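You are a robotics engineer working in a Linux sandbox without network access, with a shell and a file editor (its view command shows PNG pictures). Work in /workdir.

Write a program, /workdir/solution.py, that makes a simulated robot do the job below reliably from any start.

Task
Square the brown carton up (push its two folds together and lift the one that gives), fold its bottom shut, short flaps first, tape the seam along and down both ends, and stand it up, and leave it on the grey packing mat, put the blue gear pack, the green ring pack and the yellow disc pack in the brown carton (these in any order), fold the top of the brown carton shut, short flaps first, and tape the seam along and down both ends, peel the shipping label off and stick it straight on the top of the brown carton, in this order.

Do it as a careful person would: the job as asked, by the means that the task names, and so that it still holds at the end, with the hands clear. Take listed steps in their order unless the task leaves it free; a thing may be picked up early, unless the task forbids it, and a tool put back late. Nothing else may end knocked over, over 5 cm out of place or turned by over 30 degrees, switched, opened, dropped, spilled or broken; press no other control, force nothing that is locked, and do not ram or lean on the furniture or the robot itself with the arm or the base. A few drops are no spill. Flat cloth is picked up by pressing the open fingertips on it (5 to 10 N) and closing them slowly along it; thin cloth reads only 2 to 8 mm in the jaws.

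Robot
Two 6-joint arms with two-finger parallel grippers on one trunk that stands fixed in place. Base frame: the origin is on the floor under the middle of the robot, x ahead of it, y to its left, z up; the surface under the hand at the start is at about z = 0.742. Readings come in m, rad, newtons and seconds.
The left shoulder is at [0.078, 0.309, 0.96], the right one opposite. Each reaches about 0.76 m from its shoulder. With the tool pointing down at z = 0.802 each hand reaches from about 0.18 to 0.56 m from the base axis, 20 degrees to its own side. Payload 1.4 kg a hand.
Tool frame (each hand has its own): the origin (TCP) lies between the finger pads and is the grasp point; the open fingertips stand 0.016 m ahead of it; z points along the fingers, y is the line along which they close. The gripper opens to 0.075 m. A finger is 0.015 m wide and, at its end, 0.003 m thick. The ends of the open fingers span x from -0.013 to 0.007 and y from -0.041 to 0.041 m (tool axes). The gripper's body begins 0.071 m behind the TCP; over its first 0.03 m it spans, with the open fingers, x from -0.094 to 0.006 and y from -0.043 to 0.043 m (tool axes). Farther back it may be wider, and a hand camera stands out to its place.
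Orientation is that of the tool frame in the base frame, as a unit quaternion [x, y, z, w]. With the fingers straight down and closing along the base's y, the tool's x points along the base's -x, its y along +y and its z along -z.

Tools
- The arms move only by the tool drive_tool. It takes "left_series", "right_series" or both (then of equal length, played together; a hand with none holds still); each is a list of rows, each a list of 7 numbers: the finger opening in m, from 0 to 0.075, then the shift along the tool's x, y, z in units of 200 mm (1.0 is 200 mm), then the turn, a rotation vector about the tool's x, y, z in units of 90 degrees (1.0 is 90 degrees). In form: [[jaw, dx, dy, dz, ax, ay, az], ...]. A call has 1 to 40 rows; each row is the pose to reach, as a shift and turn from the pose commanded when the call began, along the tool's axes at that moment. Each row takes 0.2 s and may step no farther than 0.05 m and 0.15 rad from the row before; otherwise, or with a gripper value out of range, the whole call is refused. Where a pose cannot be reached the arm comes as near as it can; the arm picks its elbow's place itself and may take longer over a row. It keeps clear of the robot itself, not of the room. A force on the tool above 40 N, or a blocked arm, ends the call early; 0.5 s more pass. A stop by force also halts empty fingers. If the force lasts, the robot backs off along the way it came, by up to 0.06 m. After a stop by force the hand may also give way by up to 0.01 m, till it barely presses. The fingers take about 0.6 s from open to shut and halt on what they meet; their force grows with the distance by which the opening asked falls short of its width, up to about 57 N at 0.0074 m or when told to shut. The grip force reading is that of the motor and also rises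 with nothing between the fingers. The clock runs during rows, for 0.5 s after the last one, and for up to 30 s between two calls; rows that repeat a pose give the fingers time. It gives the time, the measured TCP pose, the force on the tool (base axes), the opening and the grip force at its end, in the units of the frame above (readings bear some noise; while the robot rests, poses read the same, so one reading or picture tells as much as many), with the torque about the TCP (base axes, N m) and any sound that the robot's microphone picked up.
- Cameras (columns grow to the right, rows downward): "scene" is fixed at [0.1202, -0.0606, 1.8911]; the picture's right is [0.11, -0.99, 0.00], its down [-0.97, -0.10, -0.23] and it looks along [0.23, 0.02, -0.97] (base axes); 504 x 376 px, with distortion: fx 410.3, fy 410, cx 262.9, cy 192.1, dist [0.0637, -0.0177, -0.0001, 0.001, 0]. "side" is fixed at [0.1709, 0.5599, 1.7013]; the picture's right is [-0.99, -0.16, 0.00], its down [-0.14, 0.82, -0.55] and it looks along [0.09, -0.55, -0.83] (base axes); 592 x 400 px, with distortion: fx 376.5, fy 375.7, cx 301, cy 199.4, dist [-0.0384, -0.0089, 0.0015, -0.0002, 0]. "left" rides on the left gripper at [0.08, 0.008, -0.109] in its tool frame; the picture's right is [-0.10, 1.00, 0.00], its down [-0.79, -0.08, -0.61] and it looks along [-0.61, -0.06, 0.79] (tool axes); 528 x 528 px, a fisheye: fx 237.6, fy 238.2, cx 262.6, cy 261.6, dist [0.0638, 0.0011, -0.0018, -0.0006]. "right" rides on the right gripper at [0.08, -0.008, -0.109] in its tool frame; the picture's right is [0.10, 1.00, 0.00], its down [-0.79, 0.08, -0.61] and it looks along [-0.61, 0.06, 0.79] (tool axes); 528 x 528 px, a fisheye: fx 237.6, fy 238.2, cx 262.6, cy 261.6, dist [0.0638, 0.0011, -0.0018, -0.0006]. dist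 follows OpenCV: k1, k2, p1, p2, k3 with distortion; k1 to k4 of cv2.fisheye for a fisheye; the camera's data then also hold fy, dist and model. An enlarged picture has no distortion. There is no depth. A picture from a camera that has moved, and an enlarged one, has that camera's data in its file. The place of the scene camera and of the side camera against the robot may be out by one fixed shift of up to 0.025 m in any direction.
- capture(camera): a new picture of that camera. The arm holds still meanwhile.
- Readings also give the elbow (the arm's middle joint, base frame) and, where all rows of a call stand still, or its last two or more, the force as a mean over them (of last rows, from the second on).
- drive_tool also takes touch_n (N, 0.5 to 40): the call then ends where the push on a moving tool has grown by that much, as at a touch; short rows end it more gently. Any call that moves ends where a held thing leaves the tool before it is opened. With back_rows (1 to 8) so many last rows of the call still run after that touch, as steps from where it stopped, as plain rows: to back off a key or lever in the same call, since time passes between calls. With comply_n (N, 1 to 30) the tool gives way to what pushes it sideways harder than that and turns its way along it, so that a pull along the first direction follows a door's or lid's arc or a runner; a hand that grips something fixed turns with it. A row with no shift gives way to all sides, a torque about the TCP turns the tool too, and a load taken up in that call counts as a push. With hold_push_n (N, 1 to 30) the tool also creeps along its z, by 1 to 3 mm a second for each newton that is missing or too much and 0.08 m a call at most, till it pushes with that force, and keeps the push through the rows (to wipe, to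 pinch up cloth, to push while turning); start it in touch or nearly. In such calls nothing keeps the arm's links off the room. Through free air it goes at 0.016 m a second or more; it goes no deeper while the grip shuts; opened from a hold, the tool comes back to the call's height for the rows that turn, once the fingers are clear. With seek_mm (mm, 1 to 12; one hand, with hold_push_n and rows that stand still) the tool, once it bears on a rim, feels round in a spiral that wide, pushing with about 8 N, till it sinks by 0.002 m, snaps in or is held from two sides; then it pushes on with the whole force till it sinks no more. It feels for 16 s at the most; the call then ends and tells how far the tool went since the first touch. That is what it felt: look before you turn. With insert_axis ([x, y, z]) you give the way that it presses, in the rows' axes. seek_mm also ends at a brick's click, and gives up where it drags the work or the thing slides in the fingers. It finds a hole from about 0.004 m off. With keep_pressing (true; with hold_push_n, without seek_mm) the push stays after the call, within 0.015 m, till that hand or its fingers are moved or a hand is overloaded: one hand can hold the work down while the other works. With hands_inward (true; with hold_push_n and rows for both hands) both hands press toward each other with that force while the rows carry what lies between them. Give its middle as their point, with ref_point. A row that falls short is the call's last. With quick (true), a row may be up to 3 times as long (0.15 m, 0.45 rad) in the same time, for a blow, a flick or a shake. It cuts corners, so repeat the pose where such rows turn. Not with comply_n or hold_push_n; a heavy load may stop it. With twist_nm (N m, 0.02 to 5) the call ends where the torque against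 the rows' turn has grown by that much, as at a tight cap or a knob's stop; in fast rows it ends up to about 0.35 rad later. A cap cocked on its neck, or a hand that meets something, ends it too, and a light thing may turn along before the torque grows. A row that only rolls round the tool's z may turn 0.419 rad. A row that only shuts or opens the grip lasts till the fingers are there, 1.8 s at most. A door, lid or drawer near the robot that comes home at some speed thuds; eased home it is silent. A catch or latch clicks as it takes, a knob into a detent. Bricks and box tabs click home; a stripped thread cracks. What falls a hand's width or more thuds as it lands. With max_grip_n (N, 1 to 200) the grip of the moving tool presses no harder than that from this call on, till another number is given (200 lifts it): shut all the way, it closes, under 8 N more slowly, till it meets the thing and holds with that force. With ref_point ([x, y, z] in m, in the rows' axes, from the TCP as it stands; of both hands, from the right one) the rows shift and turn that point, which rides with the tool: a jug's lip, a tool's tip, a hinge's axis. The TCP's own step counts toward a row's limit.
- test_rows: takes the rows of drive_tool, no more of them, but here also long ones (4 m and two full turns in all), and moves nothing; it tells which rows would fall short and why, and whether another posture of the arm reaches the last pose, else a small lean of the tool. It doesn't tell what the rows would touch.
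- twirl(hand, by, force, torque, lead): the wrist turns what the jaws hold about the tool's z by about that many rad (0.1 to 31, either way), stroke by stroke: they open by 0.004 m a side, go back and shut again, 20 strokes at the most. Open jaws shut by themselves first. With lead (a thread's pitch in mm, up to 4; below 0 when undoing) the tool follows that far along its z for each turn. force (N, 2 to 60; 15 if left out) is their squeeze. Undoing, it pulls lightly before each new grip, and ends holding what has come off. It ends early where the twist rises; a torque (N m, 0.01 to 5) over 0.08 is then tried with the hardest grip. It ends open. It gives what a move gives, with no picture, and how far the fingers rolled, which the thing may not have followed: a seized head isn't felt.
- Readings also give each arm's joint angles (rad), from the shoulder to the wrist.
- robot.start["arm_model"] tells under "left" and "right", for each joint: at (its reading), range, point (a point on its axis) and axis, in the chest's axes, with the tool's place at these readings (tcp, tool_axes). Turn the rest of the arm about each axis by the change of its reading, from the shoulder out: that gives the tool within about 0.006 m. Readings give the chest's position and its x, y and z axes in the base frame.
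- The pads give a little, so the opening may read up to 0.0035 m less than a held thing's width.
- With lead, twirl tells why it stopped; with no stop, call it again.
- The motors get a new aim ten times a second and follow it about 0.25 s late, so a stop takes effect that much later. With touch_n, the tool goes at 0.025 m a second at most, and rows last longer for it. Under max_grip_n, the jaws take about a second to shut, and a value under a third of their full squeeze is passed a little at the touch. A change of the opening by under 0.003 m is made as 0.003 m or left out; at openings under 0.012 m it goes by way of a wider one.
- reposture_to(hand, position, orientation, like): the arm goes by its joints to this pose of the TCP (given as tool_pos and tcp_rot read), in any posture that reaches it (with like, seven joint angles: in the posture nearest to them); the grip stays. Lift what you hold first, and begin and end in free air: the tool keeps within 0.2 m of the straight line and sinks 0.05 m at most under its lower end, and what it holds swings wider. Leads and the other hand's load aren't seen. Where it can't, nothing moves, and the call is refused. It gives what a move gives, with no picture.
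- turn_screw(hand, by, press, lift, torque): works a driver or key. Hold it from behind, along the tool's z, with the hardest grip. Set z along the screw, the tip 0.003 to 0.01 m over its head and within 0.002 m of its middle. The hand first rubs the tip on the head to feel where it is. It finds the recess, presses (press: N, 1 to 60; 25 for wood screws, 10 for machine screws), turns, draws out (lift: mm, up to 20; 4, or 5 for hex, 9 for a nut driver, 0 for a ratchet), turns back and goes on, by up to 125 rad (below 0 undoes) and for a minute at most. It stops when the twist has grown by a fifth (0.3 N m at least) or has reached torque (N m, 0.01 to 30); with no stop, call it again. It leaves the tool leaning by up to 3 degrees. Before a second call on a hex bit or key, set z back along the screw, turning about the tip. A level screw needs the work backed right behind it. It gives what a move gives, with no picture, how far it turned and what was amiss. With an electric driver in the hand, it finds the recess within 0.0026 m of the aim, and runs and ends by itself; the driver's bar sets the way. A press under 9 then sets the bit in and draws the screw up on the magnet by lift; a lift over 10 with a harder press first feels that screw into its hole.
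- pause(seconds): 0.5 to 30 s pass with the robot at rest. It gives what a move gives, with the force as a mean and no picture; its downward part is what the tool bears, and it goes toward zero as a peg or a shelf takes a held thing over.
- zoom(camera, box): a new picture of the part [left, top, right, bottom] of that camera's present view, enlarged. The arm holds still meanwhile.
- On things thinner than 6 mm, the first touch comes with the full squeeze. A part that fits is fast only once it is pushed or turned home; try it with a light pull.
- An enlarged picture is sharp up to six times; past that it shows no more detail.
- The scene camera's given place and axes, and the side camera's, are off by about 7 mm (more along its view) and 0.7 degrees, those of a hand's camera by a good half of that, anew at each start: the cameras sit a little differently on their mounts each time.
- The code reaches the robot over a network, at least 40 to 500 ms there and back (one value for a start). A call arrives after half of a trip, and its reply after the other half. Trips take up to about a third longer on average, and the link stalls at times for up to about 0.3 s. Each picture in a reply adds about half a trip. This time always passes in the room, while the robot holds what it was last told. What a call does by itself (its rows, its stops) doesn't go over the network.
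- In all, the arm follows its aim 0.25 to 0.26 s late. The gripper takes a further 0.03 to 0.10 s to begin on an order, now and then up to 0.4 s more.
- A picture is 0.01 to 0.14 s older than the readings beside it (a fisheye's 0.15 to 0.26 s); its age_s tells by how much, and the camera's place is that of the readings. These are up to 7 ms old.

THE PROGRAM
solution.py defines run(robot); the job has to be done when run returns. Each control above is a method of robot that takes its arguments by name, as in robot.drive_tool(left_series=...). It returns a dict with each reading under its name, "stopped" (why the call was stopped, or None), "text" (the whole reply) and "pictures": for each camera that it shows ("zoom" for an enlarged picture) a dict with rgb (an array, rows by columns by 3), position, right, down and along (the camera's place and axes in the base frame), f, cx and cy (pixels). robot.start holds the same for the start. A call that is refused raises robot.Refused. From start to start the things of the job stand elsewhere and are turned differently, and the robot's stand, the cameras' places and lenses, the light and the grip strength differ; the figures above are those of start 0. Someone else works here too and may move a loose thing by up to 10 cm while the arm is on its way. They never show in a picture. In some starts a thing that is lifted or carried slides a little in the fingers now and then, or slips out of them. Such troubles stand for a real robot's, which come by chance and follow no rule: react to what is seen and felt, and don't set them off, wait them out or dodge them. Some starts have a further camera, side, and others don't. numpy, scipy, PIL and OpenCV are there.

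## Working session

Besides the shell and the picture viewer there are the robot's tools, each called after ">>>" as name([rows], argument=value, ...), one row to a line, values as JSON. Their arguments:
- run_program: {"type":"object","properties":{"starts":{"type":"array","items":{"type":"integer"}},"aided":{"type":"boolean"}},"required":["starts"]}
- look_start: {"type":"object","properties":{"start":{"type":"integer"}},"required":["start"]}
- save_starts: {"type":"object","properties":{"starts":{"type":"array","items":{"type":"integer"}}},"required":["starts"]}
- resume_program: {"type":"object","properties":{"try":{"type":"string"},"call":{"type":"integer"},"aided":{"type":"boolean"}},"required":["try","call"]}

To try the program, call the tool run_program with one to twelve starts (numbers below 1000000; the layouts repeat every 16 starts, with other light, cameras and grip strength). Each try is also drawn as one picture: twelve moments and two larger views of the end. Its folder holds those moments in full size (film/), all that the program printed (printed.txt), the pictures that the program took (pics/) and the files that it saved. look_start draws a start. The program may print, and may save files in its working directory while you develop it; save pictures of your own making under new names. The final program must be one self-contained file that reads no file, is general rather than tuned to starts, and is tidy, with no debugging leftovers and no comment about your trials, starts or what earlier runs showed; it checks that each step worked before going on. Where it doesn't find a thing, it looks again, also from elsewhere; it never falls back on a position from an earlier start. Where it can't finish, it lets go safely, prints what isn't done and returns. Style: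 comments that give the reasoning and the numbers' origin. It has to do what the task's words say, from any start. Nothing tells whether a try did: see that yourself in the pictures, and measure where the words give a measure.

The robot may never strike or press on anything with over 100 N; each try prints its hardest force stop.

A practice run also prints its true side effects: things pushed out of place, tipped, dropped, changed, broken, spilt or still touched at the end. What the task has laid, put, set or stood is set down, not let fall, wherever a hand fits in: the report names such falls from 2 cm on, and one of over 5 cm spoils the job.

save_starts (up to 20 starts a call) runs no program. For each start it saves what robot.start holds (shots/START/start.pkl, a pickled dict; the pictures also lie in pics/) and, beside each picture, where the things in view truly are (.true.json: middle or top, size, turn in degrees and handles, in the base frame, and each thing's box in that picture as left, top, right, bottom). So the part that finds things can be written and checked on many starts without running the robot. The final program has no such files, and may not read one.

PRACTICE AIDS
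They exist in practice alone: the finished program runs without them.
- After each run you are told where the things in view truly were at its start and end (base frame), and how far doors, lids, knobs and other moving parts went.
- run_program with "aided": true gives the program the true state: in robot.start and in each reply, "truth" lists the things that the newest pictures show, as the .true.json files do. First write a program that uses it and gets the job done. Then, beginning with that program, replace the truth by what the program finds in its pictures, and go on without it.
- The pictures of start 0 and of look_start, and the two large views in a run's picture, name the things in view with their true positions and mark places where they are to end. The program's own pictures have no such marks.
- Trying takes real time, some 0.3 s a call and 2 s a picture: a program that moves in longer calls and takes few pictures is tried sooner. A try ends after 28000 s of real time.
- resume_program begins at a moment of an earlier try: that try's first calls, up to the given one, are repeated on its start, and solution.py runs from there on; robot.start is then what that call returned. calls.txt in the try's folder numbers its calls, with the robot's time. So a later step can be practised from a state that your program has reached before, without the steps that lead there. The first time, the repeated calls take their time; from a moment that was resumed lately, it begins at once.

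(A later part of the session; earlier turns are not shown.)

```bash
cd /workdir; cat prog/p1_arm.py
```

```text
# ---------------------------------------------------------------------------------------------------------
# The arms: kinematics, shape and softness
# ---------------------------------------------------------------------------------------------------------
MIRROR = {"left": -1, "right": 1}
# Link sizes and joint ranges are those of robot.start["arm_model"], without its idle third joint.
ARM_BASE = {"left": vec(0.06, 0.3, 0.96), "right": vec(0.06, -0.3, 0.96)}
UPPER_ARM, FOREARM, WRIST_DROP = vec(0, 0, 0.264), vec(0.245, 0, 0.06), 0.074
SHOULDER_OUT, WRIST_TO_TCP = 0.02, vec(0.044, 0, 0.1663)
JOINT_LOW = vec(-2.583, -1.536, 0.035, -1.536, 0.035, -2.059)
JOINT_HIGH = vec(3.019, 2.059, 3.054, 1.536, 3.107, 2.059)
DOWN = np.diag([-1.0, 1.0, -1.0])
OPEN = 0.075
TIP = vec(0, 0, 0.016)

# Identified from the lag of the joint readings behind their commands: stiffness (N m/rad), the dead band
# that friction leaves (rad), and how that band widens with the joint's load (rad/N m).
STIFFNESS = vec(80, 80, 80, 10, 10, 10)
DEAD_BAND = vec(0.0068, 0.009, 0.003, 0.020, 0.0185, 0.015)
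DEAD_BAND_PER_LOAD = vec(0, 0.002, 0.0033, 0.004, 0, 0)
DROOP = vec(0, 0.0003, 0.0008, 0, 0, 0)
# Identified from hand pictures of the mat: play (rad) and give (rad/N m) between motor and link.
PLAY = np.radians([0.17, 0.09, 0.04, 0.07, 0.16, 0.15])
GIVE = np.radians([0.05, 0.05, 0.03, 0.45, 0.65, 0.7])
# What differs from one day to the next, and by about how much: six joint offsets, the shift and turn of the
# arm's base, and the shift and turn of the camera on its mount.
ERROR_MEAN = np.r_[np.zeros(9), 0, np.radians(-0.9), 0, np.zeros(6)]
ERROR_SD = np.r_[np.radians([0.5, 0.6, 0.6, 3, 2.5, 2.5]), 0.025, 0.025, 0.008, np.radians([0.25, 0.5, 1.5]),
                 np.full(3, 0.0045), np.radians([0.5] * 3)]


def attitude(azimuth, tilt, roll=0):
    """Tool axes: from straight down the fingers tilt toward the azimuth. At roll 0 the camera is below."""
    return turn(Z, azimuth) @ turn(Y, -np.asarray(tilt)) @ turn(Z, roll) @ DOWN


def holding(p, R, point=TIP):
    """The tool pose with axes R that brings the tool's point to p."""
    return pose(p - (R @ np.asarray(point)[..., None])[..., 0], R)


def chain(name, q):
    """Tool pose, and each joint's axis and a point on it."""
    s, q = MIRROR[name], np.asarray(q)
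    yaw = spin(Z, s * q[..., 0])
    forearm = yaw @ spin(Y, q[..., 1] + q[..., 2] - math.pi / 2)
    wrist = forearm @ spin(Y, q[..., 3] - math.pi / 2)
    R = wrist @ spin(X, -s * (q[..., 4] - math.pi / 2)) @ spin(Z, -s * q[..., 5]) @ DOWN
    shoulder = ARM_BASE[name] + yaw[..., 0] * SHOULDER_OUT
    elbow = shoulder + yaw @ spin(Y, q[..., 1]) @ UPPER_ARM
    upper_wrist = elbow + forearm @ FOREARM
    lower_wrist = upper_wrist - wrist[..., 2] * WRIST_DROP
    across = yaw[..., 1]
    joint_axes = np.stack([s * yaw[..., 2], across, across, across, -s * wrist[..., 0], s * R[..., 2]], -2)
    pivots = np.stack([0 * shoulder + ARM_BASE[name], shoulder, elbow, upper_wrist, lower_wrist, lower_wrist], -2)
    return pose(lower_wrist + R @ WRIST_TO_TCP, R), joint_axes, pivots


def solve(name, T):
    """Elbow-up joint angles for a tool pose, and how far the arm is from being stretched out (about rad)."""
    s = MIRROR[name]
    w = place(T) - axes(T) @ WRIST_TO_TCP - ARM_BASE[name]
    yaw = np.arctan2(w[..., 1], w[..., 0])
    M = spin(Z, -yaw) @ axes(T) @ DOWN
    pitch = np.arctan2(M[..., 0, 2], M[..., 2, 2])
    out = norm(w[..., :2]) - SHOULDER_OUT + WRIST_DROP * np.sin(pitch)
    up = w[..., 2] + WRIST_DROP * np.cos(pitch)
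    a, b, c = norm(UPPER_ARM), norm(FOREARM), np.hypot(out, up)
    bend = np.arccos(np.clip((c * c - a * a - b * b) / (2 * a * b), -1, 1))
    shoulder = np.arctan2(out, up) - np.arctan2(b * np.sin(bend), a + b * np.cos(bend))
    elbow = bend + math.atan2(FOREARM[2], FOREARM[0])
    q = [s * yaw, shoulder, elbow, wrap(pitch - shoulder - elbow + math.pi, 2 * math.pi),
         math.pi / 2 + s * np.arcsin(np.clip(M[..., 1, 2], -1, 1)), -s * np.arctan2(M[..., 1, 0], M[..., 1, 1])]
    return np.stack(q, -1), (a + b - c) * 10


def beads(start, end, count, radius):
    """A row of spheres (x, y, z, radius)."""
    return np.c_[np.linspace(start, end, count), np.full(count, radius)]


def camera_place(name):
    return vec(0.08, -MIRROR[name] * 0.008, -0.109)


def hand_spheres(name, gap):
    """The hand in its tool frame, measured in pictures: two tapering fingers, their carriages, the rail, the
    motor and the camera on its stalk."""
    finger = np.vstack([beads((0.005, 0.002, 0.006), (0.007, 0.002, -0.05), 5, 0.002),
                        beads((-0.015, 0.002, 0.004), (-0.09, 0.002, -0.05), 6, 0.002),
                        beads((0.004, 0.006, 0.003), (0.006, 0.033, -0.05), 5, 0.002),
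                        beads((-0.015, 0.006, 0.003), (-0.06, 0.033, -0.05), 5, 0.002),
                        beads((0.004, 0.002, 0.014), (-0.006, 0.002, 0.014), 2, 0.002),
                        beads((0, 0.026, -0.062), (-0.092, 0.026, -0.062), 5, 0.012)]) + vec(0, gap / 2, 0, 0)
    rail = [beads((-0.002, y, -0.08), (-0.086, y, -0.08), 4, 0.012) for y in (-0.033, 0, 0.033)]
    return np.vstack([finger, finger * vec(1, -1, 1, 1), *rail,
                      beads((-0.044, 0, -0.115), (-0.044, 0, -0.175), 3, 0.033),
                      beads((0, 0, -0.12), (0.06, 0, -0.115), 4, 0.009), np.r_[camera_place(name), 0.018]])


HAND_SPHERES = len(hand_spheres("left", 0))
ARM_SPHERES = HAND_SPHERES + 13     # with those of the links; those of a load follow


def leading(R, direction):
    """The corner of the shut fingertips that lies foremost in a direction, in the tool's frame."""
    corners = np.array([(x, y, TIP[2]) for x in (-0.008, 0.005) for y in (-0.003, 0.003)])
    return corners[np.argmax((np.asarray(direction)[..., None, :] @ R @ corners.T)[..., 0, :], -1)]


def rise_of(R, points):
    """How far points of the tool lie above the lowest corner of its shut fingertips."""
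    return (R @ (points - leading(R, -Z))[..., None])[..., 2, 0]


def carry_spheres(T, spheres):
    centres = carry(T, spheres[:, :3])
    return np.concatenate([centres, np.broadcast_to(spheres[:, 3:], centres.shape[:-1] + (1,))], -1)


class Arm:
    """One arm: what it reads, what it was told, and the model that links both to where the hand truly is."""

    def __init__(self, name):
        self.name = name
        self.error, self.error_cov = ERROR_MEAN, np.diag(ERROR_SD ** 2)
        self.reading = self.q = self.gap = self.force = None
        self.command = None                     # the pose that the robot was last told, as it reads poses
        self.aim = None                         # the true pose that was meant by it
        self.in_step = False                    # False after a stop, when the command is only roughly known
        self.jaw = OPEN
        self.tints = []                         # the colour cast of its camera, picture by picture
        self.lean = np.zeros(6)                 # -1..1: on which side of its dead band each joint trails
        self.push, self.point = np.zeros(3), TIP    # the force that the tool is to exert, and where
        self.held, self.load = None, np.eye(4)      # the thing that it carries, and its pose in the tool's frame

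    @property
    def weight(self):
        return 9.81 * self.held.mass if self.held else 0

    def base(self, error=None):
        error = self.error if error is None else error
        return nudged(pose(ARM_BASE[self.name]), error[6:12]) @ pose(-ARM_BASE[self.name])

    def set_error(self, error):
        """With a new model, the standing command means another pose."""
        meant = self.joints(self.aim)[0] - self.error[:6]
        self.error, self.aim = error, self.pose_at(meant, error)

    def torques(self, q, push):
        """Joint torques from the arm's own weight (link masses estimated), and from the load and the push."""
        T, joint_axes, pivots = chain(self.name, q)

        def of(point, force, joints=6):
            return (np.cross(point - pivots, force) * joint_axes).sum(1) * (np.arange(6) < joints)

        links = [((pivots[j] + pivots[j + 1]) / 2, mass, j + 1) for j, mass in ((1, 1.2), (2, 0.9), (3, 0.45))]
        links += [(pivots[4], 0.35, 5), (carry(T, (-0.035, 0, -0.1)), 0.75, 6)]
        own = sum(of(centre, -9.81 * mass * Z, joints) for centre, mass, joints in links)
        return own, of(place(T @ self.load), -self.weight * Z) + of(carry(T, self.point), -push)

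    def link_angles(self):
        """The links' angles by the readings, but for the joint offsets."""
        return self.q - PLAY * self.lean + GIVE * sum(self.torques(self.q, self.push))

    def pose_at(self, link_angles, error):
        return self.base(error) @ chain(self.name, link_angles + error[:6])[0]

    @property
    def pose(self):
        return self.pose_at(self.link_angles(), self.error)

    def where(self):
        return carry(self.pose, self.point)

    def lag(self):
        return carry(self.aim, self.point) - self.where()

    def joints(self, T):
        """True joint angles for true tool poses, and the room (rad) that is left to the nearest limit."""
        q, slack = solve(self.name, inverse(self.base()) @ T)
        read = q - self.error[:6]
        return q, np.minimum(np.minimum(read - JOINT_LOW, JOINT_HIGH - read).min(-1), slack)

    def tool(self, q):
        return self.base() @ chain(self.name, q)[0]

    def spheres(self, q, gap=None):
        """The arm, the hand and its load as spheres, for true joint angles."""
        T, joint_axes, pivots = chain(self.name, q)
        shoulder, elbow, upper, lower = (pivots[..., j, :] for j in (1, 2, 3, 4))
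        out = -MIRROR[self.name] * joint_axes[..., 4, :]
        along = unit(upper - elbow)
        raised = elbow + 0.058 * unit(np.cross(along, joint_axes[..., 1, :])) + 0.014 * along
        # Round the elbow, the radii are those by which the robot keeps its arms apart (probed with test_rows).
        rows = [(lower + out * 0.04, lower + out * 0.075, (0.034, 0.034)), (upper, upper + out * 0.06, (0.036, 0.036)),
                (raised, upper, (0.04, 0.064, 0.042, 0.038, 0.038, 0.038)),
                ((shoulder + elbow) / 2, elbow, (0.046, 0.051, 0.059))]
        links = np.stack([np.concatenate([a + (b - a) * k / (len(radii) - 1), 0 * a[..., :1] + radius], -1)
                          for a, b, radii in rows for k, radius in enumerate(radii)], -2)
        hand = carry_spheres(T, hand_spheres(self.name, self.jaw if gap is None else gap))
        load = [carry_spheres(T @ self.load, self.held.spheres)] if self.held else []
        spheres = np.concatenate([hand, links, *load], -2)
        spheres[..., :3] = spheres[..., :3] @ axes(self.base()).T + place(self.base())
        return spheres

    def body(self):
        return self.spheres(self.joints(self.aim)[0])

    def bearable(self, push, most=20):
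        """The push, cut down to `most` N and to what turns the command 0.3 rad off the soft arm's pose. Not far
        beyond that, the robot takes the arm for blocked."""
        q = self.joints(self.aim)[0]
        pushes = np.outer(np.linspace(1, 0.3, 15), push * min(1, most / (norm(push) + 1e-9)))
        return next((push for push in pushes if norm(self.torques(q, push)[1] / STIFFNESS @ chain(self.name, q)[1]) < 0.3),
                    pushes[-1])

    def command_for(self, q, push, before):
        """The command that brings the links to q with the tool exerting `push`: it leads the joints by their
        dead band, on the side toward which they go, and by their load over their stiffness."""
        self.lean = np.clip(self.lean + (q - before) / 0.002, -1, 1)
        own, load = self.torques(q, push)
        motor = q - self.error[:6] + PLAY * self.lean - GIVE * (own + load)
        band = DEAD_BAND + DEAD_BAND_PER_LOAD * np.abs(own + load)
        told = np.clip(motor + band * self.lean - DROOP * own - load / STIFFNESS, JOINT_LOW + 0.01, JOINT_HIGH - 0.01)
        told[2] = max(told[2], 0.3)     # short of the stretched arm, which the robot calls out of reach
        return chain(self.name, told)[0]


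# ---------------------------------------------------------------------------------------------------------
# Keeping clear. Obstacles are boxes (pose, half sizes), by name.
# ---------------------------------------------------------------------------------------------------------
def box_gaps(spheres, box):
    frame, half = box
    outside = np.abs((spheres[..., :3] - place(frame)) @ axes(frame)) - half
    return norm(np.maximum(outside, 0)) + np.minimum(outside.max(-1), 0) - spheres[..., 3]


def sphere_gap(spheres, others):
    """Least gap between each set of spheres of a stack and one other set."""
    a, b = spheres[..., :3], others[:, :3]
    squares = (a * a).sum(-1)[..., None] + (b * b).sum(-1) - 2 * a @ b.T
    return (np.sqrt(np.maximum(squares, 0)) - spheres[..., 3:] - others[:, 3]).min((-1, -2))


def gaps(spheres, boxes, other_arm):
    """Least gap to each box and, last, to the other arm."""
    return np.stack([box_gaps(spheres, box).min(-1) for box in boxes] + [sphere_gap(spheres, other_arm)], -1)


def plan_path(arm, goal, boxes, other_arm, margin):
    """A joint path to `goal` by two trees that grow toward each other (RRT-connect), then cut short. It
    keeps the margin from everything that its two ends keep it from."""
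    start = arm.joints(arm.aim)[0]
    rng = np.random.default_rng(0)
    weight = vec(0.5, 0.45, 0.35, 0.25, 0.2, 0.12)      # about how far the hand moves per rad of each joint
    at_ends = gaps(arm.spheres(np.array([start, goal])), boxes, other_arm)

    def free(a, b):
        q = np.linspace(a, b, int(norm((b - a) * weight) / 0.012) + 2)
        # Near an end that lies closer to something, the margin shrinks to what that end has.
        eased = [gap - 0.003 + 0.15 * norm((q - end) * weight)[:, None] for gap, end in zip(at_ends, (start, goal))]
        return (gaps(arm.spheres(q), boxes, other_arm) >= np.minimum(margin, np.minimum(*eased))).all()

    def branch(tree, node):
        return branch(tree, node[1]) + [node[0]] if node else []

    if free(start, goal):
        return [start, goal]
    low = np.maximum(np.minimum(start, goal) - 0.7, JOINT_LOW + arm.error[:6] + vec(0, 0, 0.4, 0.1, 0.1, 0.1))
    high = np.minimum(np.maximum(start, goal) + 0.7, JOINT_HIGH + arm.error[:6] - 0.1)
    trees = [[(start, None)], [(goal, None)]]
    for count in range(3000):
        tree, facing = trees[count % 2], trees[1 - count % 2]
        target = rng.uniform(low, high)
        near = min(tree, key=lambda node: norm((node[0] - target) * weight))
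        new = near[0] + (target - near[0]) * min(1, rng.uniform(0.03, 0.25) / norm((target - near[0]) * weight))
        if free(near[0], new):
            tree.append((new, near))
            meet = min(facing, key=lambda node: norm((node[0] - new) * weight))
            if free(new, meet[0]):
                path = (branch(tree, tree[-1]) + branch(facing, meet)[::-1])[::1 - 2 * (count % 2)]
                break
    else:
        raise Mishap(f"the {arm.name} hand finds no free way")
    for _ in range(25):
        i, j = np.sort(rng.integers(0, len(path) - 1, 2))
        a, b = (path[k] + (path[k + 1] - path[k]) * rng.random() for k in (i, j))
        if i < j and free(a, b):
            path = path[:i + 1] + [a, b] + path[j + 1:]
    return path
```

```bash
cd /workdir; cat prog/p2_drive.py
```

```text
# ---------------------------------------------------------------------------------------------------------
# Driving the arms
# ---------------------------------------------------------------------------------------------------------
FAR_AWAY = np.array([[9.0, 0, 0, 0]])       # stands for the other arm where that will have made room
SOFTNESS = 110                              # N/m; a little less than the least stiffness measured at the tool


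def only(good, ways):
    """Puts the ways that aren't good out of reach, so that no plan takes them."""
    return shifted(ways, ~good[:, None, None] * Z * 9)


class Rig:
    """Both arms and the room round them."""

    def __init__(self, robot):
        self.robot = robot
        self.left, self.right = self.arms = Arm("left"), Arm("right")
        self.heard, self.mat, self.rng = [], None, np.random.default_rng(0)
        self.things = []                        # those that rest on the table and have been found
        # The robot's own crossbar and mast, measured in pictures; the rest is added as it is seen.
        self.boxes = {"crossbar": (pose((0.025, 0, 0.828)), vec(0.14, 0.43, 0.034)),
                      "mast": (pose((-0.06, 0, 1.2)), vec(0.045, 0.045, 0.4)),
                      "table": (pose((0.7, 0, MAT_Z - 0.1)), vec(0.6, 1.2, 0.1))}
        self.read(robot.start)
        self.lose_step(self.arms)

    def other(self, arm):
        return self.right if arm is self.left else self.left

    def read(self, reply):
        for arm in self.arms:
            if arm.name + "_tool_pos" in reply:
                arm.reading = pose(reply[arm.name + "_tool_pos"],
                                   Rotation.from_quat(reply[arm.name + "_tcp_rot"]).as_matrix())
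                arm.q = solve(arm.name, arm.reading)[0]     # finer than the rounded joint readings
                arm.gap, arm.force = reply[arm.name + "_finger_gap"], vec(*reply[arm.name + "_ft_force"])
        self.heard += [line for line in reply.get("text", "").splitlines() if line.startswith("heard")]
        return reply

    def hears(self, sound):
        return any(sound in line for line in self.heard)

    def lose_step(self, arms):
        """After a stop the robot commands about the pose where the hand stands."""
        for arm in arms:
            arm.push, arm.lean, arm.in_step = np.zeros(3), np.zeros(6), False
            arm.command, arm.aim = arm.reading, arm.pose

    def regain_step(self, arm):
        """Rows are relative to the last command; naming a pose outright makes that known exactly again."""
        T = arm.reading
        try:
            self.read(self.robot.reposture_to(hand=arm.name, position=place(T).tolist(),
                                              orientation=Rotation.from_matrix(axes(T)).as_quat().tolist()))
        except self.robot.Refused:
            return
        arm.command, arm.aim, arm.in_step = T, arm.pose, True

    def move(self, ways, pushes=None, step=0.03, rest=0, least=1, **options):
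        """Leads each arm of `ways` through its true poses, with equally many for both. `pushes` are the forces
        that the tools exert there (or, given once, at the end). A row covers `step` at most, each stretch has
        `least` rows or more, and `rest` more rows stand still at the end."""
        ways = {arm: list(np.reshape(way, (-1, 4, 4))) for arm, way in ways.items()}
        count = max(map(len, ways.values()))
        forces, commands = {}, {arm: [] for arm in ways}
        for arm in ways:
            push = np.asarray((pushes or {}).get(arm, arm.push), float)
            forces[arm] = push if push.ndim == 2 else np.linspace(arm.push, push, count + 1)[1:]
        for i in range(count):
            twists = [twist_between(arm.aim, way[i]) for arm, way in ways.items()]
            rows = max(least, *(math.ceil(max(norm(t[:3]) / step, norm(t[3:]) / 0.12) - 1e-6) for t in twists))
            for arm, way in ways.items():
                before = arm.joints(arm.aim)[0]
                for share in np.arange(1, rows + 1) / rows:
                    q = arm.joints(blend(arm.aim, way[i], share))[0]
                    commands[arm].append(arm.command_for(q, arm.push + (forces[arm][i] - arm.push) * share, before))
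                    before = q
                arm.aim, arm.push = way[i], forces[arm][i]
        self.send(commands, rest, options)

    def send(self, commands, rest, options):
        """Cuts the commands into rows that the robot takes (0.05 m, 0.15 rad, 40 a call) and plays them."""
        rows = {arm: [arm.command] for arm in commands}
        for poses in zip(*commands.values()):
            twists = [twist_between(rows[arm][-1], T) for arm, T in zip(commands, poses)]
            count = max(1, *(math.ceil(max(norm(t[:3]) / 0.048, norm(t[3:]) / 0.145)) for t in twists))
            for arm, twist in zip(commands, twists):
                rows[arm] += [nudged(rows[arm][-1], twist * k / count) for k in range(1, count + 1)]
        rows = {arm: poses[1:] + poses[-1:] * rest for arm, poses in rows.items()}
        for first in range(0, max(map(len, rows.values())), 40):
            series = {}
            for arm, poses in rows.items():
                steps = inverse(arm.command) @ np.array(poses[first:first + 40])
                series[arm.name + "_series"] = np.c_[np.full(len(steps), arm.jaw), place(steps) / 0.2,
                                                     to_rotvec(axes(steps)) / (math.pi / 2)].tolist()
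                arm.command = poses[first:first + 40][-1]
            try:
                reply = self.read(self.robot.drive_tool(**series, **options))
            except self.robot.Refused as refusal:
                self.lose_step(rows)
                raise Mishap(f"a move was refused ({refusal})")
            if reply["stopped"] or "out of reach" in reply["text"]:
                self.lose_step(rows if "out of reach" in reply["text"] else self.arms)
                raise Mishap(f"a move was cut short ({reply['stopped'] or 'out of reach'})")

    def follow(self, arm, way, pushes, tolerance, friction):
        """Leads a pressing tool through a way, and yields the number of each pose that it has reached. The pushes
        are the least that it takes: where the tool falls behind, it pushes harder that way, and keeps that up till
        it has caught up. It ends early where even 16 N leave it far behind. So that the work doesn't slide, it
        bears down hard enough for the given `friction` under that."""
        more = np.zeros(3)
        for k, (T, push) in enumerate(zip(way, pushes)):
            for _ in range(7):
                wanted = push + more
                wanted[2] = min(wanted[2], -norm(wanted[:2]) / friction) if friction < 1 else wanted[2]
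                self.move({arm: T}, {arm: arm.bearable(wanted, 16)}, step=0.007, least=2)
                lag, ahead = arm.lag(), max(-arm.lag() @ unit(push), 0)
                more = (arm.push - push + lag * min(1.5 * SOFTNESS, 2.5 / norm(lag))) * (ahead < 1.5 * tolerance)
                more -= min(more @ unit(push), 0) * unit(push)
                behind = norm(lag + ahead * unit(push))
                if behind < tolerance:
                    break
            traced(self, [arm, self.other(arm)], k)  #dev
            if behind > 3.5 * tolerance:
                return
            yield k

    def shift(self, arm, by, push=None, **options):
        self.move({arm: shifted(arm.aim, by)}, None if push is None else {arm: push}, **options)

    def set_jaw(self, arm, opening, **options):
        arm.jaw = opening
        self.move({arm: arm.aim}, rest=3, **options)

    def obstacles(self, but=()):
        """The boxes to keep clear of, without those of the things and fixtures named in `but`."""
        return ([box for name, box in self.boxes.items() if name not in but]
                + [box for thing in self.things if thing.name not in but for box in thing.boxes()])

    def freedom(self, arm, tools, gap=None, touched=(), but=(), beside=None, tip=0.02):
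        """How well the arm can take each of a stack of tool poses: 1 is amply, under 0 not at all. Ample are
        0.2 rad from a joint's limit, 0.04 m from the other arm (which may be given as the spheres `beside`), and
        0.02 m from the room, less toward the fingertips. Their last `tip` and the load may touch the table
        and the boxes `touched`."""
        q, room = arm.joints(tools)
        free, able = room / 0.2, room > 0
        spheres = arm.spheres(q[able], gap)
        behind = ((carry(tools[able], TIP)[:, None] - spheres[..., :3]) * tools[able][:, None, :3, 2]).sum(-1)
        behind[:, HAND_SPHERES:] = 1
        ample = np.clip(0.2 * behind, 0.005, 0.02)
        shares = [box_gaps(spheres, box) / ample for box in self.obstacles([*but, "table"])]
        behind[:, ARM_SPHERES:] = -1
        shares += [np.where(behind < tip, 1, box_gaps(spheres, box) / ample)
                   for box in [*touched, self.boxes["table"]]]
        apart = sphere_gap(spheres, self.other(arm).body() if beside is None else beside)
        free[able] = np.min([free[able], np.min(shares, (0, 2)), (apart - 0.01) / 0.03], 0)
        return np.minimum(free, 1)

    def plan(self, arm, what, make, ranges, checks, **scene):
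        """Searches for a good way to do something. `make` turns columns of values from the `ranges` (least, best,
        most; without a best one, all are as good) into a stack of ways, each a few tool poses, and further stacks.
        `checks` names the poses to check, with those arguments of `freedom` in which they differ from `scene`.
        Gives the best way and what belongs to it."""
        low, best, high = np.transpose([r if len(r) == 3 else (r[0], np.mean(r), r[1]) for r in ranges])
        wished = np.array([len(r) == 3 for r in ranges])
        shares = self.rng.uniform(-1, 1, (600, len(best))) * np.linspace(0, 1, 600)[:, None] ** (0.4 * wished)

        def merit():
            return np.where(free > 0, np.sqrt(np.abs(free)), 2 * free) - (shares ** 2 * wished).sum(1) / 8

        for spread in (0.3, 0.25, 0.2, 0.15, 0.1, 0.1, 0.05):
            values = best + shares * np.where(shares < 0, best - low, high - best)
            made = make(*values.T)
            ways = made[0][:, list(checks)]
            q, room = arm.joints(ways)
            steps = twist_between(ways[:, :-1], ways[:, 1:])
            jumps = np.abs(np.diff(q, axis=1)).max(-1) - 6 * norm(steps[..., :3]) - 1.5 * norm(steps[..., 3:])
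            free = np.minimum(np.minimum(room.min(1), 0.5 - jumps.max(1, initial=0)) / 0.2, 1)
            # Reach is quick to check and bounds the merit, so only promising ways are checked against the room.
            checked = np.zeros(len(ways), bool)
            while checked.sum() < 240 and not checked[np.argsort(-merit())[:8]].all():
                some = np.argsort(np.where(checked, np.inf, -merit()))[:40]
                checked[some] = True
                for k, special in enumerate(checks.values()):
                    free[some] = np.minimum(free[some], self.freedom(arm, ways[some, k], **{**scene, **special}))
            top = np.argsort(np.where(checked, -merit(), np.inf))[:8]
            if free[top[0]] > (0.9 if spread > 0.2 else 0.5) and merit()[top[0]] > 0.75 - (0.3 - spread) * 4:
                break
            more = shares[self.rng.choice(top, 200)] + self.rng.normal(0, spread, (200, len(best)))
            shares = np.vstack([shares[top], np.clip(more, -1, 1)])
        explain(self, arm, what, ways[top[0]], free[top[0]], values[top[0]], checks, scene)  #dev
        if free[top[0]] < 0.1:
            raise Mishap(f"the {arm.name} hand has no room to {what}")
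        return [column[top[0]] for column in made]

    def park(self, arm, jaw=None):
        """Out to its own side, clear of the other arm's work."""
        s = MIRROR[arm.name]
        self.travel(arm, pose((0.27, -s * 0.47, 1.03), attitude(-s * 30, 15)), jaw)

    def travel(self, arm, goal, jaw=None, but=(), margin=0.02):
        """Takes the hand to a pose by a free way. `but` names what it need not keep clear of."""
        if not arm.in_step:
            self.regain_step(arm)
        q, room = arm.joints(goal)
        if room < 0:
            raise Mishap(f"the {arm.name} hand can't reach a pose")
        jaw = arm.jaw if jaw is None else jaw
        arm.jaw = max(arm.jaw, jaw)     # planned with the wider of the two openings
        path = plan_path(arm, q, self.obstacles(but), self.other(arm).body(), margin)
        arm.jaw, way = jaw, []
        for a, b in zip(path, path[1:]):
            way += list(arm.tool(np.linspace(a, b, int(np.abs(b - a).max() / 0.1) + 2)[1:]))
        self.move({arm: way}, {arm: np.zeros(3)}, step=0.04, rest=1)

    def settle(self, arm, T, tolerance=0.001, **options):
        """Goes to a pose in free air and works off what the joints' friction leaves over."""
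        self.move({arm: T}, rest=1, **options)
        for _ in range(3):
            miss = carry(T, arm.point) - arm.where()
            if np.abs(miss).max() < tolerance:
                break
            self.shift(arm, 0.7 * miss, rest=1)
```

```bash
cd /workdir; cat prog/p3_vision.py
```

```text
# ---------------------------------------------------------------------------------------------------------
# Pictures, and fitting shapes to them
# ---------------------------------------------------------------------------------------------------------
# Colours are told by the logarithms of red / green and green / blue, less those of the white table. These
# keep their values through shadow, exposure and colour cast. The third range is the logarithm of the brightness
# against the picture's light parts. All were measured in hand pictures.
COLOURS = {"card": ((0.11, 0.34), (0.17, 0.56), (-2.4, 9)),
           "blue": ((-0.9, -0.17), (-0.9, -0.15), (-2.4, 9)),
           "green": ((-1.0, -0.2), (0.05, 0.7), (-2.4, 9)),
           "yellow": ((-0.12, 0.3), (0.62, 2.0), (-2.4, 9)),
           "orange": ((0.32, 0.75), (0.55, 1.4), (-2.4, 9)),
           "red": ((0.55, 1.8), (-0.15, 0.5), (-2.4, 9)),
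           "dark": ((-0.2, 0.1), (-0.25, 0.15), (-9, -0.72)),
           "white": ((-0.15, 0.15), (-0.2, 0.2), (-0.5, 9))}
MAT_TINT = vec(-0.04, -0.05)


class View:
    """A picture of a hand's fisheye camera, and where that camera truly stood."""

    def __init__(self, picture, frame):
        self.lens, self.frame = picture, frame
        self.rgb = cv2.GaussianBlur(picture["rgb"].astype(np.float32), (0, 0), 0.6)
        self.log = np.log(cv2.GaussianBlur(self.rgb, (0, 0), 0.7) + 2)
        self.white, self.masks = np.zeros(2), {}
        rows, columns = np.indices(self.rgb.shape[:2])
        self.shown = (np.hypot(columns - picture["cx"], rows - picture["cy"]) < 1.16 * picture["f"]).astype(np.uint8)
        self.light = np.percentile(self.log[self.shown > 0, 1], 92)

    def project(self, points):
        p = (points - place(self.frame)) @ axes(self.frame)
        off_axis = norm(p[..., :2]) + 1e-12
        angle = np.minimum(np.arctan2(off_axis, p[..., 2]), 1.7)
        radius = angle * np.polyval([*self.lens["dist"][::-1], 1], angle ** 2)
        focal = vec(self.lens["f"], self.lens["fy"])
        return p[..., :2] * (radius / off_axis)[..., None] * focal + (self.lens["cx"], self.lens["cy"])

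    @staticmethod
    def sample(image, pixels):
        """The image's values at any array of pixels; zero outside."""
        flat = pixels.reshape(-1, 2).astype(np.float32)
        grid = np.resize(flat, (len(flat) // 1024 + 1, 1024, 2))
        values = cv2.remap(image, grid, None, cv2.INTER_LINEAR)
        return values.reshape(-1, *image.shape[2:])[:len(flat)].reshape(pixels.shape[:-1] + image.shape[2:])

    def sees(self, points):
        return self.sample(self.shown, self.project(points)) > 0

    def hide(self, spheres):
        """Blanks an arm: its spheres, and the hulls of both fingers and of the gripper's body."""
        distance = norm(spheres[:, :3] - place(self.frame))
        pixels = self.project(spheres[:, :3]).astype(np.int32)
        for first, last in ((0, 28), (28, 56), (56, 71)):
            hull = cv2.convexHull(pixels[first:last])
            if self.lens["f"] * 1.6 > np.ptp(hull, axis=0).max() or distance[first:last].max() < 0.25:
                cv2.fillConvexPoly(self.shown, hull, 0)
        for pixel, radius, away in zip(pixels, spheres[:, 3] + 0.004, distance):
            if away > 0.09:     # nearer ones are the camera and its stalk
                cv2.circle(self.shown, pixel.tolist(), int(self.lens["f"] * radius / away) + 2, 0, -1)

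    def hide_box(self, frame, half):
        """Blanks a box, patch by patch of its top and its +x side, since straight lines are bent in the picture."""
        rim = np.array([(x, 0, 1) for x in np.linspace(-1, 1, 8)] + [(1, 0, -1)])
        pixels = self.project(carry(frame, half * (rim + np.linspace(-Y, Y, 20)[:, None])))
        for i, j in np.ndindex(19, 8):
            patch = pixels[i:i + 2, j:j + 2].reshape(4, 2)
            if norm(patch - (self.lens["cx"], self.lens["cy"])).min() < 1.3 * self.lens["f"]:
                cv2.fillConvexPoly(self.shown, cv2.convexHull(patch.astype(np.int32)), 0)

    def tint(self, log):
        return -np.diff(log, axis=-1) - self.white

    def coloured(self, log, colour, pale=False):
        """Which pixels have the colour. With `pale`, a strong colour may be washed out by its gloss."""
        low, high = np.transpose(COLOURS[colour])
        if pale and colour not in ("card", "dark", "white"):
            low[:2], high[:2] = np.minimum(low, 0.4 * low)[:2], np.maximum(high, 0.4 * high)[:2]
        values = np.concatenate([self.tint(log), log.max(-1, keepdims=True) - self.light], -1)
        # An overexposed channel is in truth brighter than it reads, so a ratio may be larger, too.
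        glare = np.concatenate([log[..., :2] > math.log(246), log[..., :1] > 9], -1) * np.maximum(low, 0) * 0.6
        return ((values > low - glare) & (values < high)).all(-1)

    def shows(self, points, colour):
        """+1 where a point's pixel has the colour, -1 where it hasn't, 0 where the picture can't tell."""
        if colour not in self.masks:
            mask = self.coloured(self.log, colour).astype(np.uint8) * self.shown
            if colour in ("blue", "green", "yellow"):       # the packs' white labels count as part of them
                mask = cv2.morphologyEx(mask, cv2.MORPH_CLOSE, np.ones((3, 3)))
                for contour in cv2.findContours(mask, cv2.RETR_EXTERNAL, cv2.CHAIN_APPROX_SIMPLE)[0]:
                    cv2.fillConvexPoly(mask, cv2.convexHull(contour), 1)
            self.masks[colour] = (2 * mask.astype(np.float32) - 1) * self.shown
        return self.sample(self.masks[colour], self.project(points))

    def edges(self, points, along, outward, reach, accept):
        """Searches across the image of each edge point, `reach` pixels either way, for the nearest strong step
        whose colours inside and outside pass `accept`. Gives pixels, normals, and which were found."""
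        pixels = self.project(points)
        tangent = unit(self.project(points + 0.001 * along) - pixels)
        normal = tangent[:, ::-1] * (-1, 1)
        normal *= np.sign(((self.project(points + 0.001 * outward) - pixels) * normal).sum(1))[:, None]
        offsets = np.arange(-reach - 3, reach + 3.1, 0.5)
        line = pixels[:, None] + offsets[:, None] * normal[:, None]
        rgb = sum(self.sample(self.rgb, line + k * tangent[:, None]) for k in (-1.5, 0, 1.5)) / 3
        log, shown = np.log(rgb + 2), self.sample(self.shown, line) > 0
        size = norm(rgb[:, 4:] - rgb[:, :-4])[:, 3:-3]
        before, here, after = size[:, :-2], size[:, 1:-1], size[:, 2:]
        contrast = here / (norm(rgb[:, 6:-6]) + 20)
        good = (here > before) & (here >= after) & (contrast > 0.04) & shown[:, :-12] & shown[:, 12:]
        good &= accept(log[:, 1:-11], log[:, 11:-1])
        score = good * np.minimum(contrast, 0.15) * np.exp(-(offsets[6:-6] / reach) ** 2)
        pick = np.arange(len(points)), score.argmax(1)
        peak = (before[pick] - after[pick]) / (before[pick] - 2 * here[pick] + after[pick] - 1e-6)
        found = offsets[6:-6][pick[1]] + 0.25 * np.clip(peak, -1, 1)
        return pixels + found[:, None] * normal, normal, good[pick]


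def search(score, mean, cov, counts, rng):
    """Cross-entropy search: draws guesses, keeps the best tenth and draws again round those."""
    best, spread = np.array([mean], float), cov
    for count in counts:
        guesses = best[rng.integers(0, len(best), count)] + rng.multivariate_normal(0 * mean, spread, count)
        guesses = np.vstack([best, guesses])
        doubt = ((guesses - mean) @ np.linalg.inv(cov) * (guesses - mean)).sum(1)
        best = guesses[np.argsort(0.002 * doubt - score(guesses))[:max(count // 25, 4)]]
        spread = 0.25 * spread + 0.3 * np.cov(best.T).reshape(cov.shape) * (len(best) > len(mean))
    return best[0]


def match(view, outline, frames, reach):
    """The edges found near an outline (part, place in it, pixel, normal), and the parts of all that were sought."""
    part, local, along, outward, accept = outline(view, frames)
    points = np.einsum("nij,nj->ni", axes(frames)[part], local) + place(frames)[part]
    along, outward = (np.einsum("nij,nj->ni", axes(frames)[part], d) for d in (along, outward))
    pixels, normal, found = view.edges(points, along, outward, reach, accept)
    return (part[found], local[found], pixels[found], normal[found]), part[view.sees(points)]


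def refine(views, frames, outline, x, mean, cov, reaches):
    """Fits the parameters x of a shape to edges, with shrinking reach (pixels). frames(x) gives the poses of its
    parts; outline(view, frames) its edge points in that view: part, place, direction and outward normal in the
    part's frame, and the test of their colours. Gives x, its covariance, and the share of points that fit."""
    prior = np.linalg.inv(cov)
    for reach in reaches:
        matches, expected = zip(*(match(view, outline, frames(x), reach) for view in views))

        def misses(guess):
            T = frames(guess)
            return np.concatenate([
                ((view.project(np.einsum("nij,nj->ni", axes(T)[part], local) + place(T)[part]) - pixels)
                 * normal).sum(1) for view, (part, local, pixels, normal) in zip(views, matches)])

        J, miss, scale = slope(misses, x), misses(x), max(0.25 * reach, 0.6)
        step = np.zeros(len(x))
        for _ in range(5):
            # Neighbouring points err alike, so each counts as if it were some times less sure.
            weight = 1 / (1 + ((miss + J @ step) / scale) ** 2) ** 2 / (1.5 * scale) ** 2
            information = J.T @ (J * weight[:, None]) + prior
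            step = -np.linalg.solve(information, J.T @ (weight * miss) + prior @ (x - mean))
        x = x + step
    return x, np.linalg.inv(information), (np.abs(misses(x)) < 1.2).sum() / max(sum(map(len, expected)), 30)


def polygon(corners, spacing, closed=True):
    """Points along a line of corners, with its direction there."""
    corners = np.array(corners, float)
    points, along = [], []
    for a, b in zip(corners, np.roll(corners, -1, 0)[:len(corners) - (not closed)]):
        count = max(int(norm(b - a) / spacing), 2)
        points += list(np.linspace(a, b, count + 2)[1:-1])
        along += [unit(b - a)] * count
    return np.array(points), np.array(along)


# ---------------------------------------------------------------------------------------------------------
# Calibration by the mat's outline and by the fingers' own outline
# ---------------------------------------------------------------------------------------------------------
MAT_Z, TABLE_Z = 0.742, 0.740
MAT_HALF = vec(0.16, 0.215, 0.001)      # measured in pictures
MAT_POINTS, MAT_ALONG = polygon([MAT_HALF * (i, j, 0) for i, j in ((1, 1), (-1, 1), (-1, -1), (1, -1))], 0.008)
MAT_OUTWARD = np.cross(MAT_ALONG, Z)
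# What the arm's model leaves unexplained in one picture (m, rad).
PICTURE_SD = np.r_[np.full(3, 0.0007), np.radians([0.15] * 3)]


def mat_to_table(inside, outside):
    """The table is about e^0.65 times as bright as the mat, alike in all three colours."""
    step = outside - inside
    return (step.min(-1) > 0.3) & (step.max(-1) < 1.0) & (np.ptp(step, axis=-1) < 0.22)


def mat_likeness(view, mats, width):
    """For a stack of mat poses: the share of the outline that has mat just inside and table just outside."""
    inside, outside = (view.project(carry(mats, MAT_POINTS[::3] + MAT_OUTWARD[::3] * w)) for w in (-width, width))
    shown = view.sample(view.shown, inside) * view.sample(view.shown, outside)
    return (mat_to_table(view.sample(view.log, inside), view.sample(view.log, outside)) * shown).mean(-1)


def fit_mat(view, mat, cov):
    """The twist by which the camera stood off view.frame, given its covariance; and how well the mat fits."""
    def seen_as(twist):
        return view.frame @ inverse(nudged(view.frame, twist)) @ mat

    def outline(*_):
        return np.zeros(len(MAT_POINTS), int), MAT_POINTS, MAT_ALONG, MAT_OUTWARD, mat_to_table

    none = np.zeros(6)
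    doubt = np.percentile(norm(slope(lambda t: view.project(carry(seen_as(t), MAT_POINTS)), none)
                               @ np.linalg.cholesky(cov)).max(1), 75)
    guess = none
    if doubt > 2.5:     # pixels
        guess = search(lambda t: sum(mat_likeness(view, seen_as(t), w) for w in (0.005, 0.012, 0.025)),
                       none, cov, (3000, 800, 800, 800, 800), np.random.default_rng(0))
    return refine([view], lambda t: seen_as(t)[None], outline, guess, none, cov, (7, 5, 3, 2))


def learn(arm, J, cov, change, cov_after):
    """Passes what was learnt about a quantity (slope J by the arm's errors) on to these errors."""
    gain = arm.error_cov @ J.T @ np.linalg.inv(cov)
    arm.set_error(arm.error + gain @ change)
    arm.error_cov = arm.error_cov - gain @ (cov - cov_after) @ gain.T


def given_frame(picture):
    return pose(picture["position"], np.transpose([picture["right"], picture["down"], picture["along"]]))


def camera_model(arm, picture):
    """The camera's true pose as a function of the arm's errors."""
    mount, angles = inverse(arm.reading) @ given_frame(picture), arm.link_angles()
    return lambda error: arm.pose_at(angles, error) @ nudged(mount, error[12:])


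def take_view(rig, arm):
    """A picture of this hand. Where the mat shows, it corrects the camera's pose and the arm's model."""
    picture = rig.read(rig.robot.capture(camera=arm.name))["pictures"][arm.name]
    camera = camera_model(arm, picture)
    view = View(picture, camera(arm.error))
    view.fit = 0
    for each in rig.arms:
        view.hide(each.spheres(each.joints(each.pose)[0], each.gap)[:ARM_SPHERES])
    view.hide_box(*rig.boxes["crossbar"])
    if rig.mat is not None:
        J = slope(lambda error: twist_between(view.frame, camera(error)), arm.error)
        loaded = norm(arm.push) + arm.weight
        cov = J @ arm.error_cov @ J.T + np.diag((PICTURE_SD * (1 + loaded / 2)) ** 2)
        twist, cov_after, view.fit = fit_mat(view, rig.mat, cov)
        if view.fit > 0.25 and twist @ np.linalg.solve(cov, twist) < 50:
            learn(arm, J, cov, twist, cov_after)
            view.frame = nudged(view.frame, twist)
            inside, outside = (view.sample(view.log, view.project(carry(rig.mat, MAT_POINTS + MAT_OUTWARD * w)))
                               for w in (-0.005, 0.005))
            good = mat_to_table(inside, outside)
            if good.sum() > 25:
                arm.tints.append(np.median(view.tint(inside[good]), 0) - MAT_TINT)
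    view.mount = inverse(arm.pose) @ camera(arm.error)
    if arm.tints:
        view.white = np.median(arm.tints, 0)
    return view


def calibrate_mount(arm, views, given_mount):
    """Ties the fingertips to the camera. The brightest value of each pixel over several pictures shows the dark
    open fingers on a light ground; their outline (tool frame) was measured in such pictures."""
    corners = [(-0.0391, 0.0378, -0.03), (-0.0078, 0.0378, 0.016), (0.0052, 0.0378, 0.016),
               (0.0052, 0.0406, 0.016), (0.0077, 0.0438, -0.0141), (0.0077, 0.0505, -0.03)]
    points, along = polygon(corners, 0.0025, closed=False)
    outward = np.where(points[:, 1:2] < 0.0379, -Y, np.where(points[:, 2:] > 0.0159, Z, Y))
    points, along, outward = (np.vstack([a, a * (1, -1, 1)]) for a in (points, along, outward))
    view = View(dict(views[0].lens, rgb=np.max([v.lens["rgb"] for v in views], 0)), given_mount)

    def seen_as(twist):
        return given_mount @ inverse(nudged(given_mount, twist))

    def likeness(twists):
        inside, outside = (view.sample(view.log, view.project(carry(seen_as(twists), points + outward * w)))
                           for w in (-0.0012, 0.0012))
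        return np.clip((outside - inside).min(-1), 0, 0.8).mean(-1)

    def outline(*_):
        return np.zeros(len(points), int), points, along, outward, lambda i, o: (o - i).min(-1) > 0.35

    mean, cov = arm.error[12:], arm.error_cov[12:, 12:]
    guess = search(likeness, mean, 2 * cov, (2000, 500, 500, 500), np.random.default_rng(0))
    twist, cov_after, fit = refine([view], lambda t: seen_as(t)[None], outline, guess, mean, cov, (5, 3, 3))
    if fit > 0.6:
        learn(arm, np.eye(18)[12:], cov, twist - mean, cov_after)


def in_sight(arm, tools, points):
    """For a stack of tool poses: the share of the points that the hand's camera shows beside its fingers."""
    p = (carry(inverse(tools), points) - camera_place(arm.name)) @ turn(Y, -37.7)
    angle = np.arctan2(norm(p[..., :2]), p[..., 2])
    down, aside = np.moveaxis(unit(p[..., :2]) * angle[..., None] * (-1, 1), -1, 0)
    return ((angle < 1.08) & (down < np.maximum(-0.1, np.abs(aside) - 0.42))).mean(-1)


def viewpoints(rig, arm, points, distance, elevation=(35, 90), count=3000):
    """Tool poses, free and within reach, from which the camera shows most of the points; and that share."""
    rng = rig.rng
    R = attitude(rng.uniform(-180, 180, count), 90 - rng.uniform(*elevation, count), rng.uniform(-180, 180, count))
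    eye = points.mean(0) - R @ (turn(Y, -10) @ Z) * rng.uniform(*distance, (count, 1))
    tools = holding(eye, R, camera_place(arm.name))
    tools = tools[arm.joints(tools)[1] > 0.2][:300]
    tools = tools[gaps(arm.spheres(arm.joints(tools)[0]), rig.obstacles(), rig.other(arm).body()).min(-1) > 0.03]
    return tools, in_sight(arm, tools, points)


def find_mat(rig):
    """First sight of the mat, from high over the middle of the right arm's reach."""
    arm = rig.right
    for y, azimuth in ((-0.25, 0), (-0.2, 30), (-0.35, -15)):
        rig.travel(arm, pose((0.33, y, 1.03), attitude(azimuth, 20)))
        view = take_view(rig, arm)

        def mats(x):    # the mat's x and y, and a turn of the camera
            moved = nudged(view.frame, np.concatenate([0 * x[..., 2:], x[..., 2:]], -1))
            return view.frame @ inverse(moved) @ flat_pose(x[..., 0], x[..., 1], 0, MAT_Z)

        x = search(lambda x: sum(mat_likeness(view, mats(x), w) for w in (0.005, 0.012, 0.025)),
                   vec(0.48, y, 0, 0, 0), np.diag(vec(0.12, 0.14, 0.035, 0.035, 0.06) ** 2),
                   (20000, 3000, 1500, 1500, 1500, 1500), rig.rng)
        rig.mat = flat_pose(x[0], x[1], 0, MAT_Z)
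        if take_view(rig, arm).fit > 0.45:
            return
        rig.mat, arm.error_cov = None, np.diag(ERROR_SD ** 2)
        arm.set_error(ERROR_MEAN)
    raise Mishap("the grey mat is not to be seen")


def calibrate(rig, arm):
    """Looks at the mat from where the arm's model is least sure, till five pictures have shown it well.
    Gives these, and the hand's mean place in them: true, and as read."""
    outline, views, places = carry(rig.mat, MAT_POINTS[::4]), [], []
    for _ in range(10):
        tools, share = viewpoints(rig, arm, outline, (0.28, 0.62), (25, 90))
        tools = tools[share >= min(0.8, 0.9 * share.max())][:25]
        angles = arm.joints(tools)[0] - arm.error[:6]
        J = slope(lambda error: twist_between(tools, arm.pose_at(angles, error)), arm.error)
        doubt = np.linalg.slogdet(J @ arm.error_cov @ J.transpose(0, 2, 1) + np.diag(PICTURE_SD ** 2))[1]
        rig.travel(arm, tools[np.argmax(doubt - norm(angles - arm.q) if views else -norm(angles - arm.q))], OPEN)
        view = take_view(rig, arm)
        if view.fit > 0.4:
            views.append(view)
            places.append((place(arm.pose), place(arm.reading)))
        if len(views) == 5:
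            calibrate_mount(arm, views, inverse(arm.reading) @ given_frame(view.lens))
            return views, np.mean(places, 0)
    raise Mishap(f"the {arm.name} camera doesn't show the mat well enough")


def get_bearings(rig):
    """Finds the mat and calibrates both arms by it. Gives the pictures that were taken on the way."""
    # Till the things are found, all the table counts as covered a hand high.
    rig.boxes["unseen"] = pose((0.7, 0, MAT_Z)), vec(0.6, 1.2, 0.09)
    rig.park(rig.left)
    find_mat(rig)
    # A leaflet on a stand leans back behind the mat; the arms keep out of that whole space.
    leaflet, half = pose((0.39, -0.09, 0.07), turn(Y, 36)), vec(0.11, 0.3, 0.2)
    rig.boxes["leaflet"] = rig.mat @ leaflet, half
    views, (true, read) = calibrate(rig, rig.right)
    # The first sight of the mat was some centimetres off, and the arm's base has taken that up. Readings of
    # the hand's place err by only a few millimetres, so they tell how to move everything back.
    back = pose(read * (1, 1, 0), spin(Z, -rig.right.error[11])) @ pose(-true * (1, 1, 0))
    rig.mat = back @ rig.mat
    rig.boxes["leaflet"] = rig.mat @ leaflet, half
    origin, error = pose(ARM_BASE["right"]), rig.right.error.copy()
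    error[6:12] = twist_between(origin, back @ rig.right.base() @ origin)
    rig.right.set_error(error)
    for view in views:
        view.frame = back @ view.frame
    rig.park(rig.right)
    return views + calibrate(rig, rig.left)[0]
```

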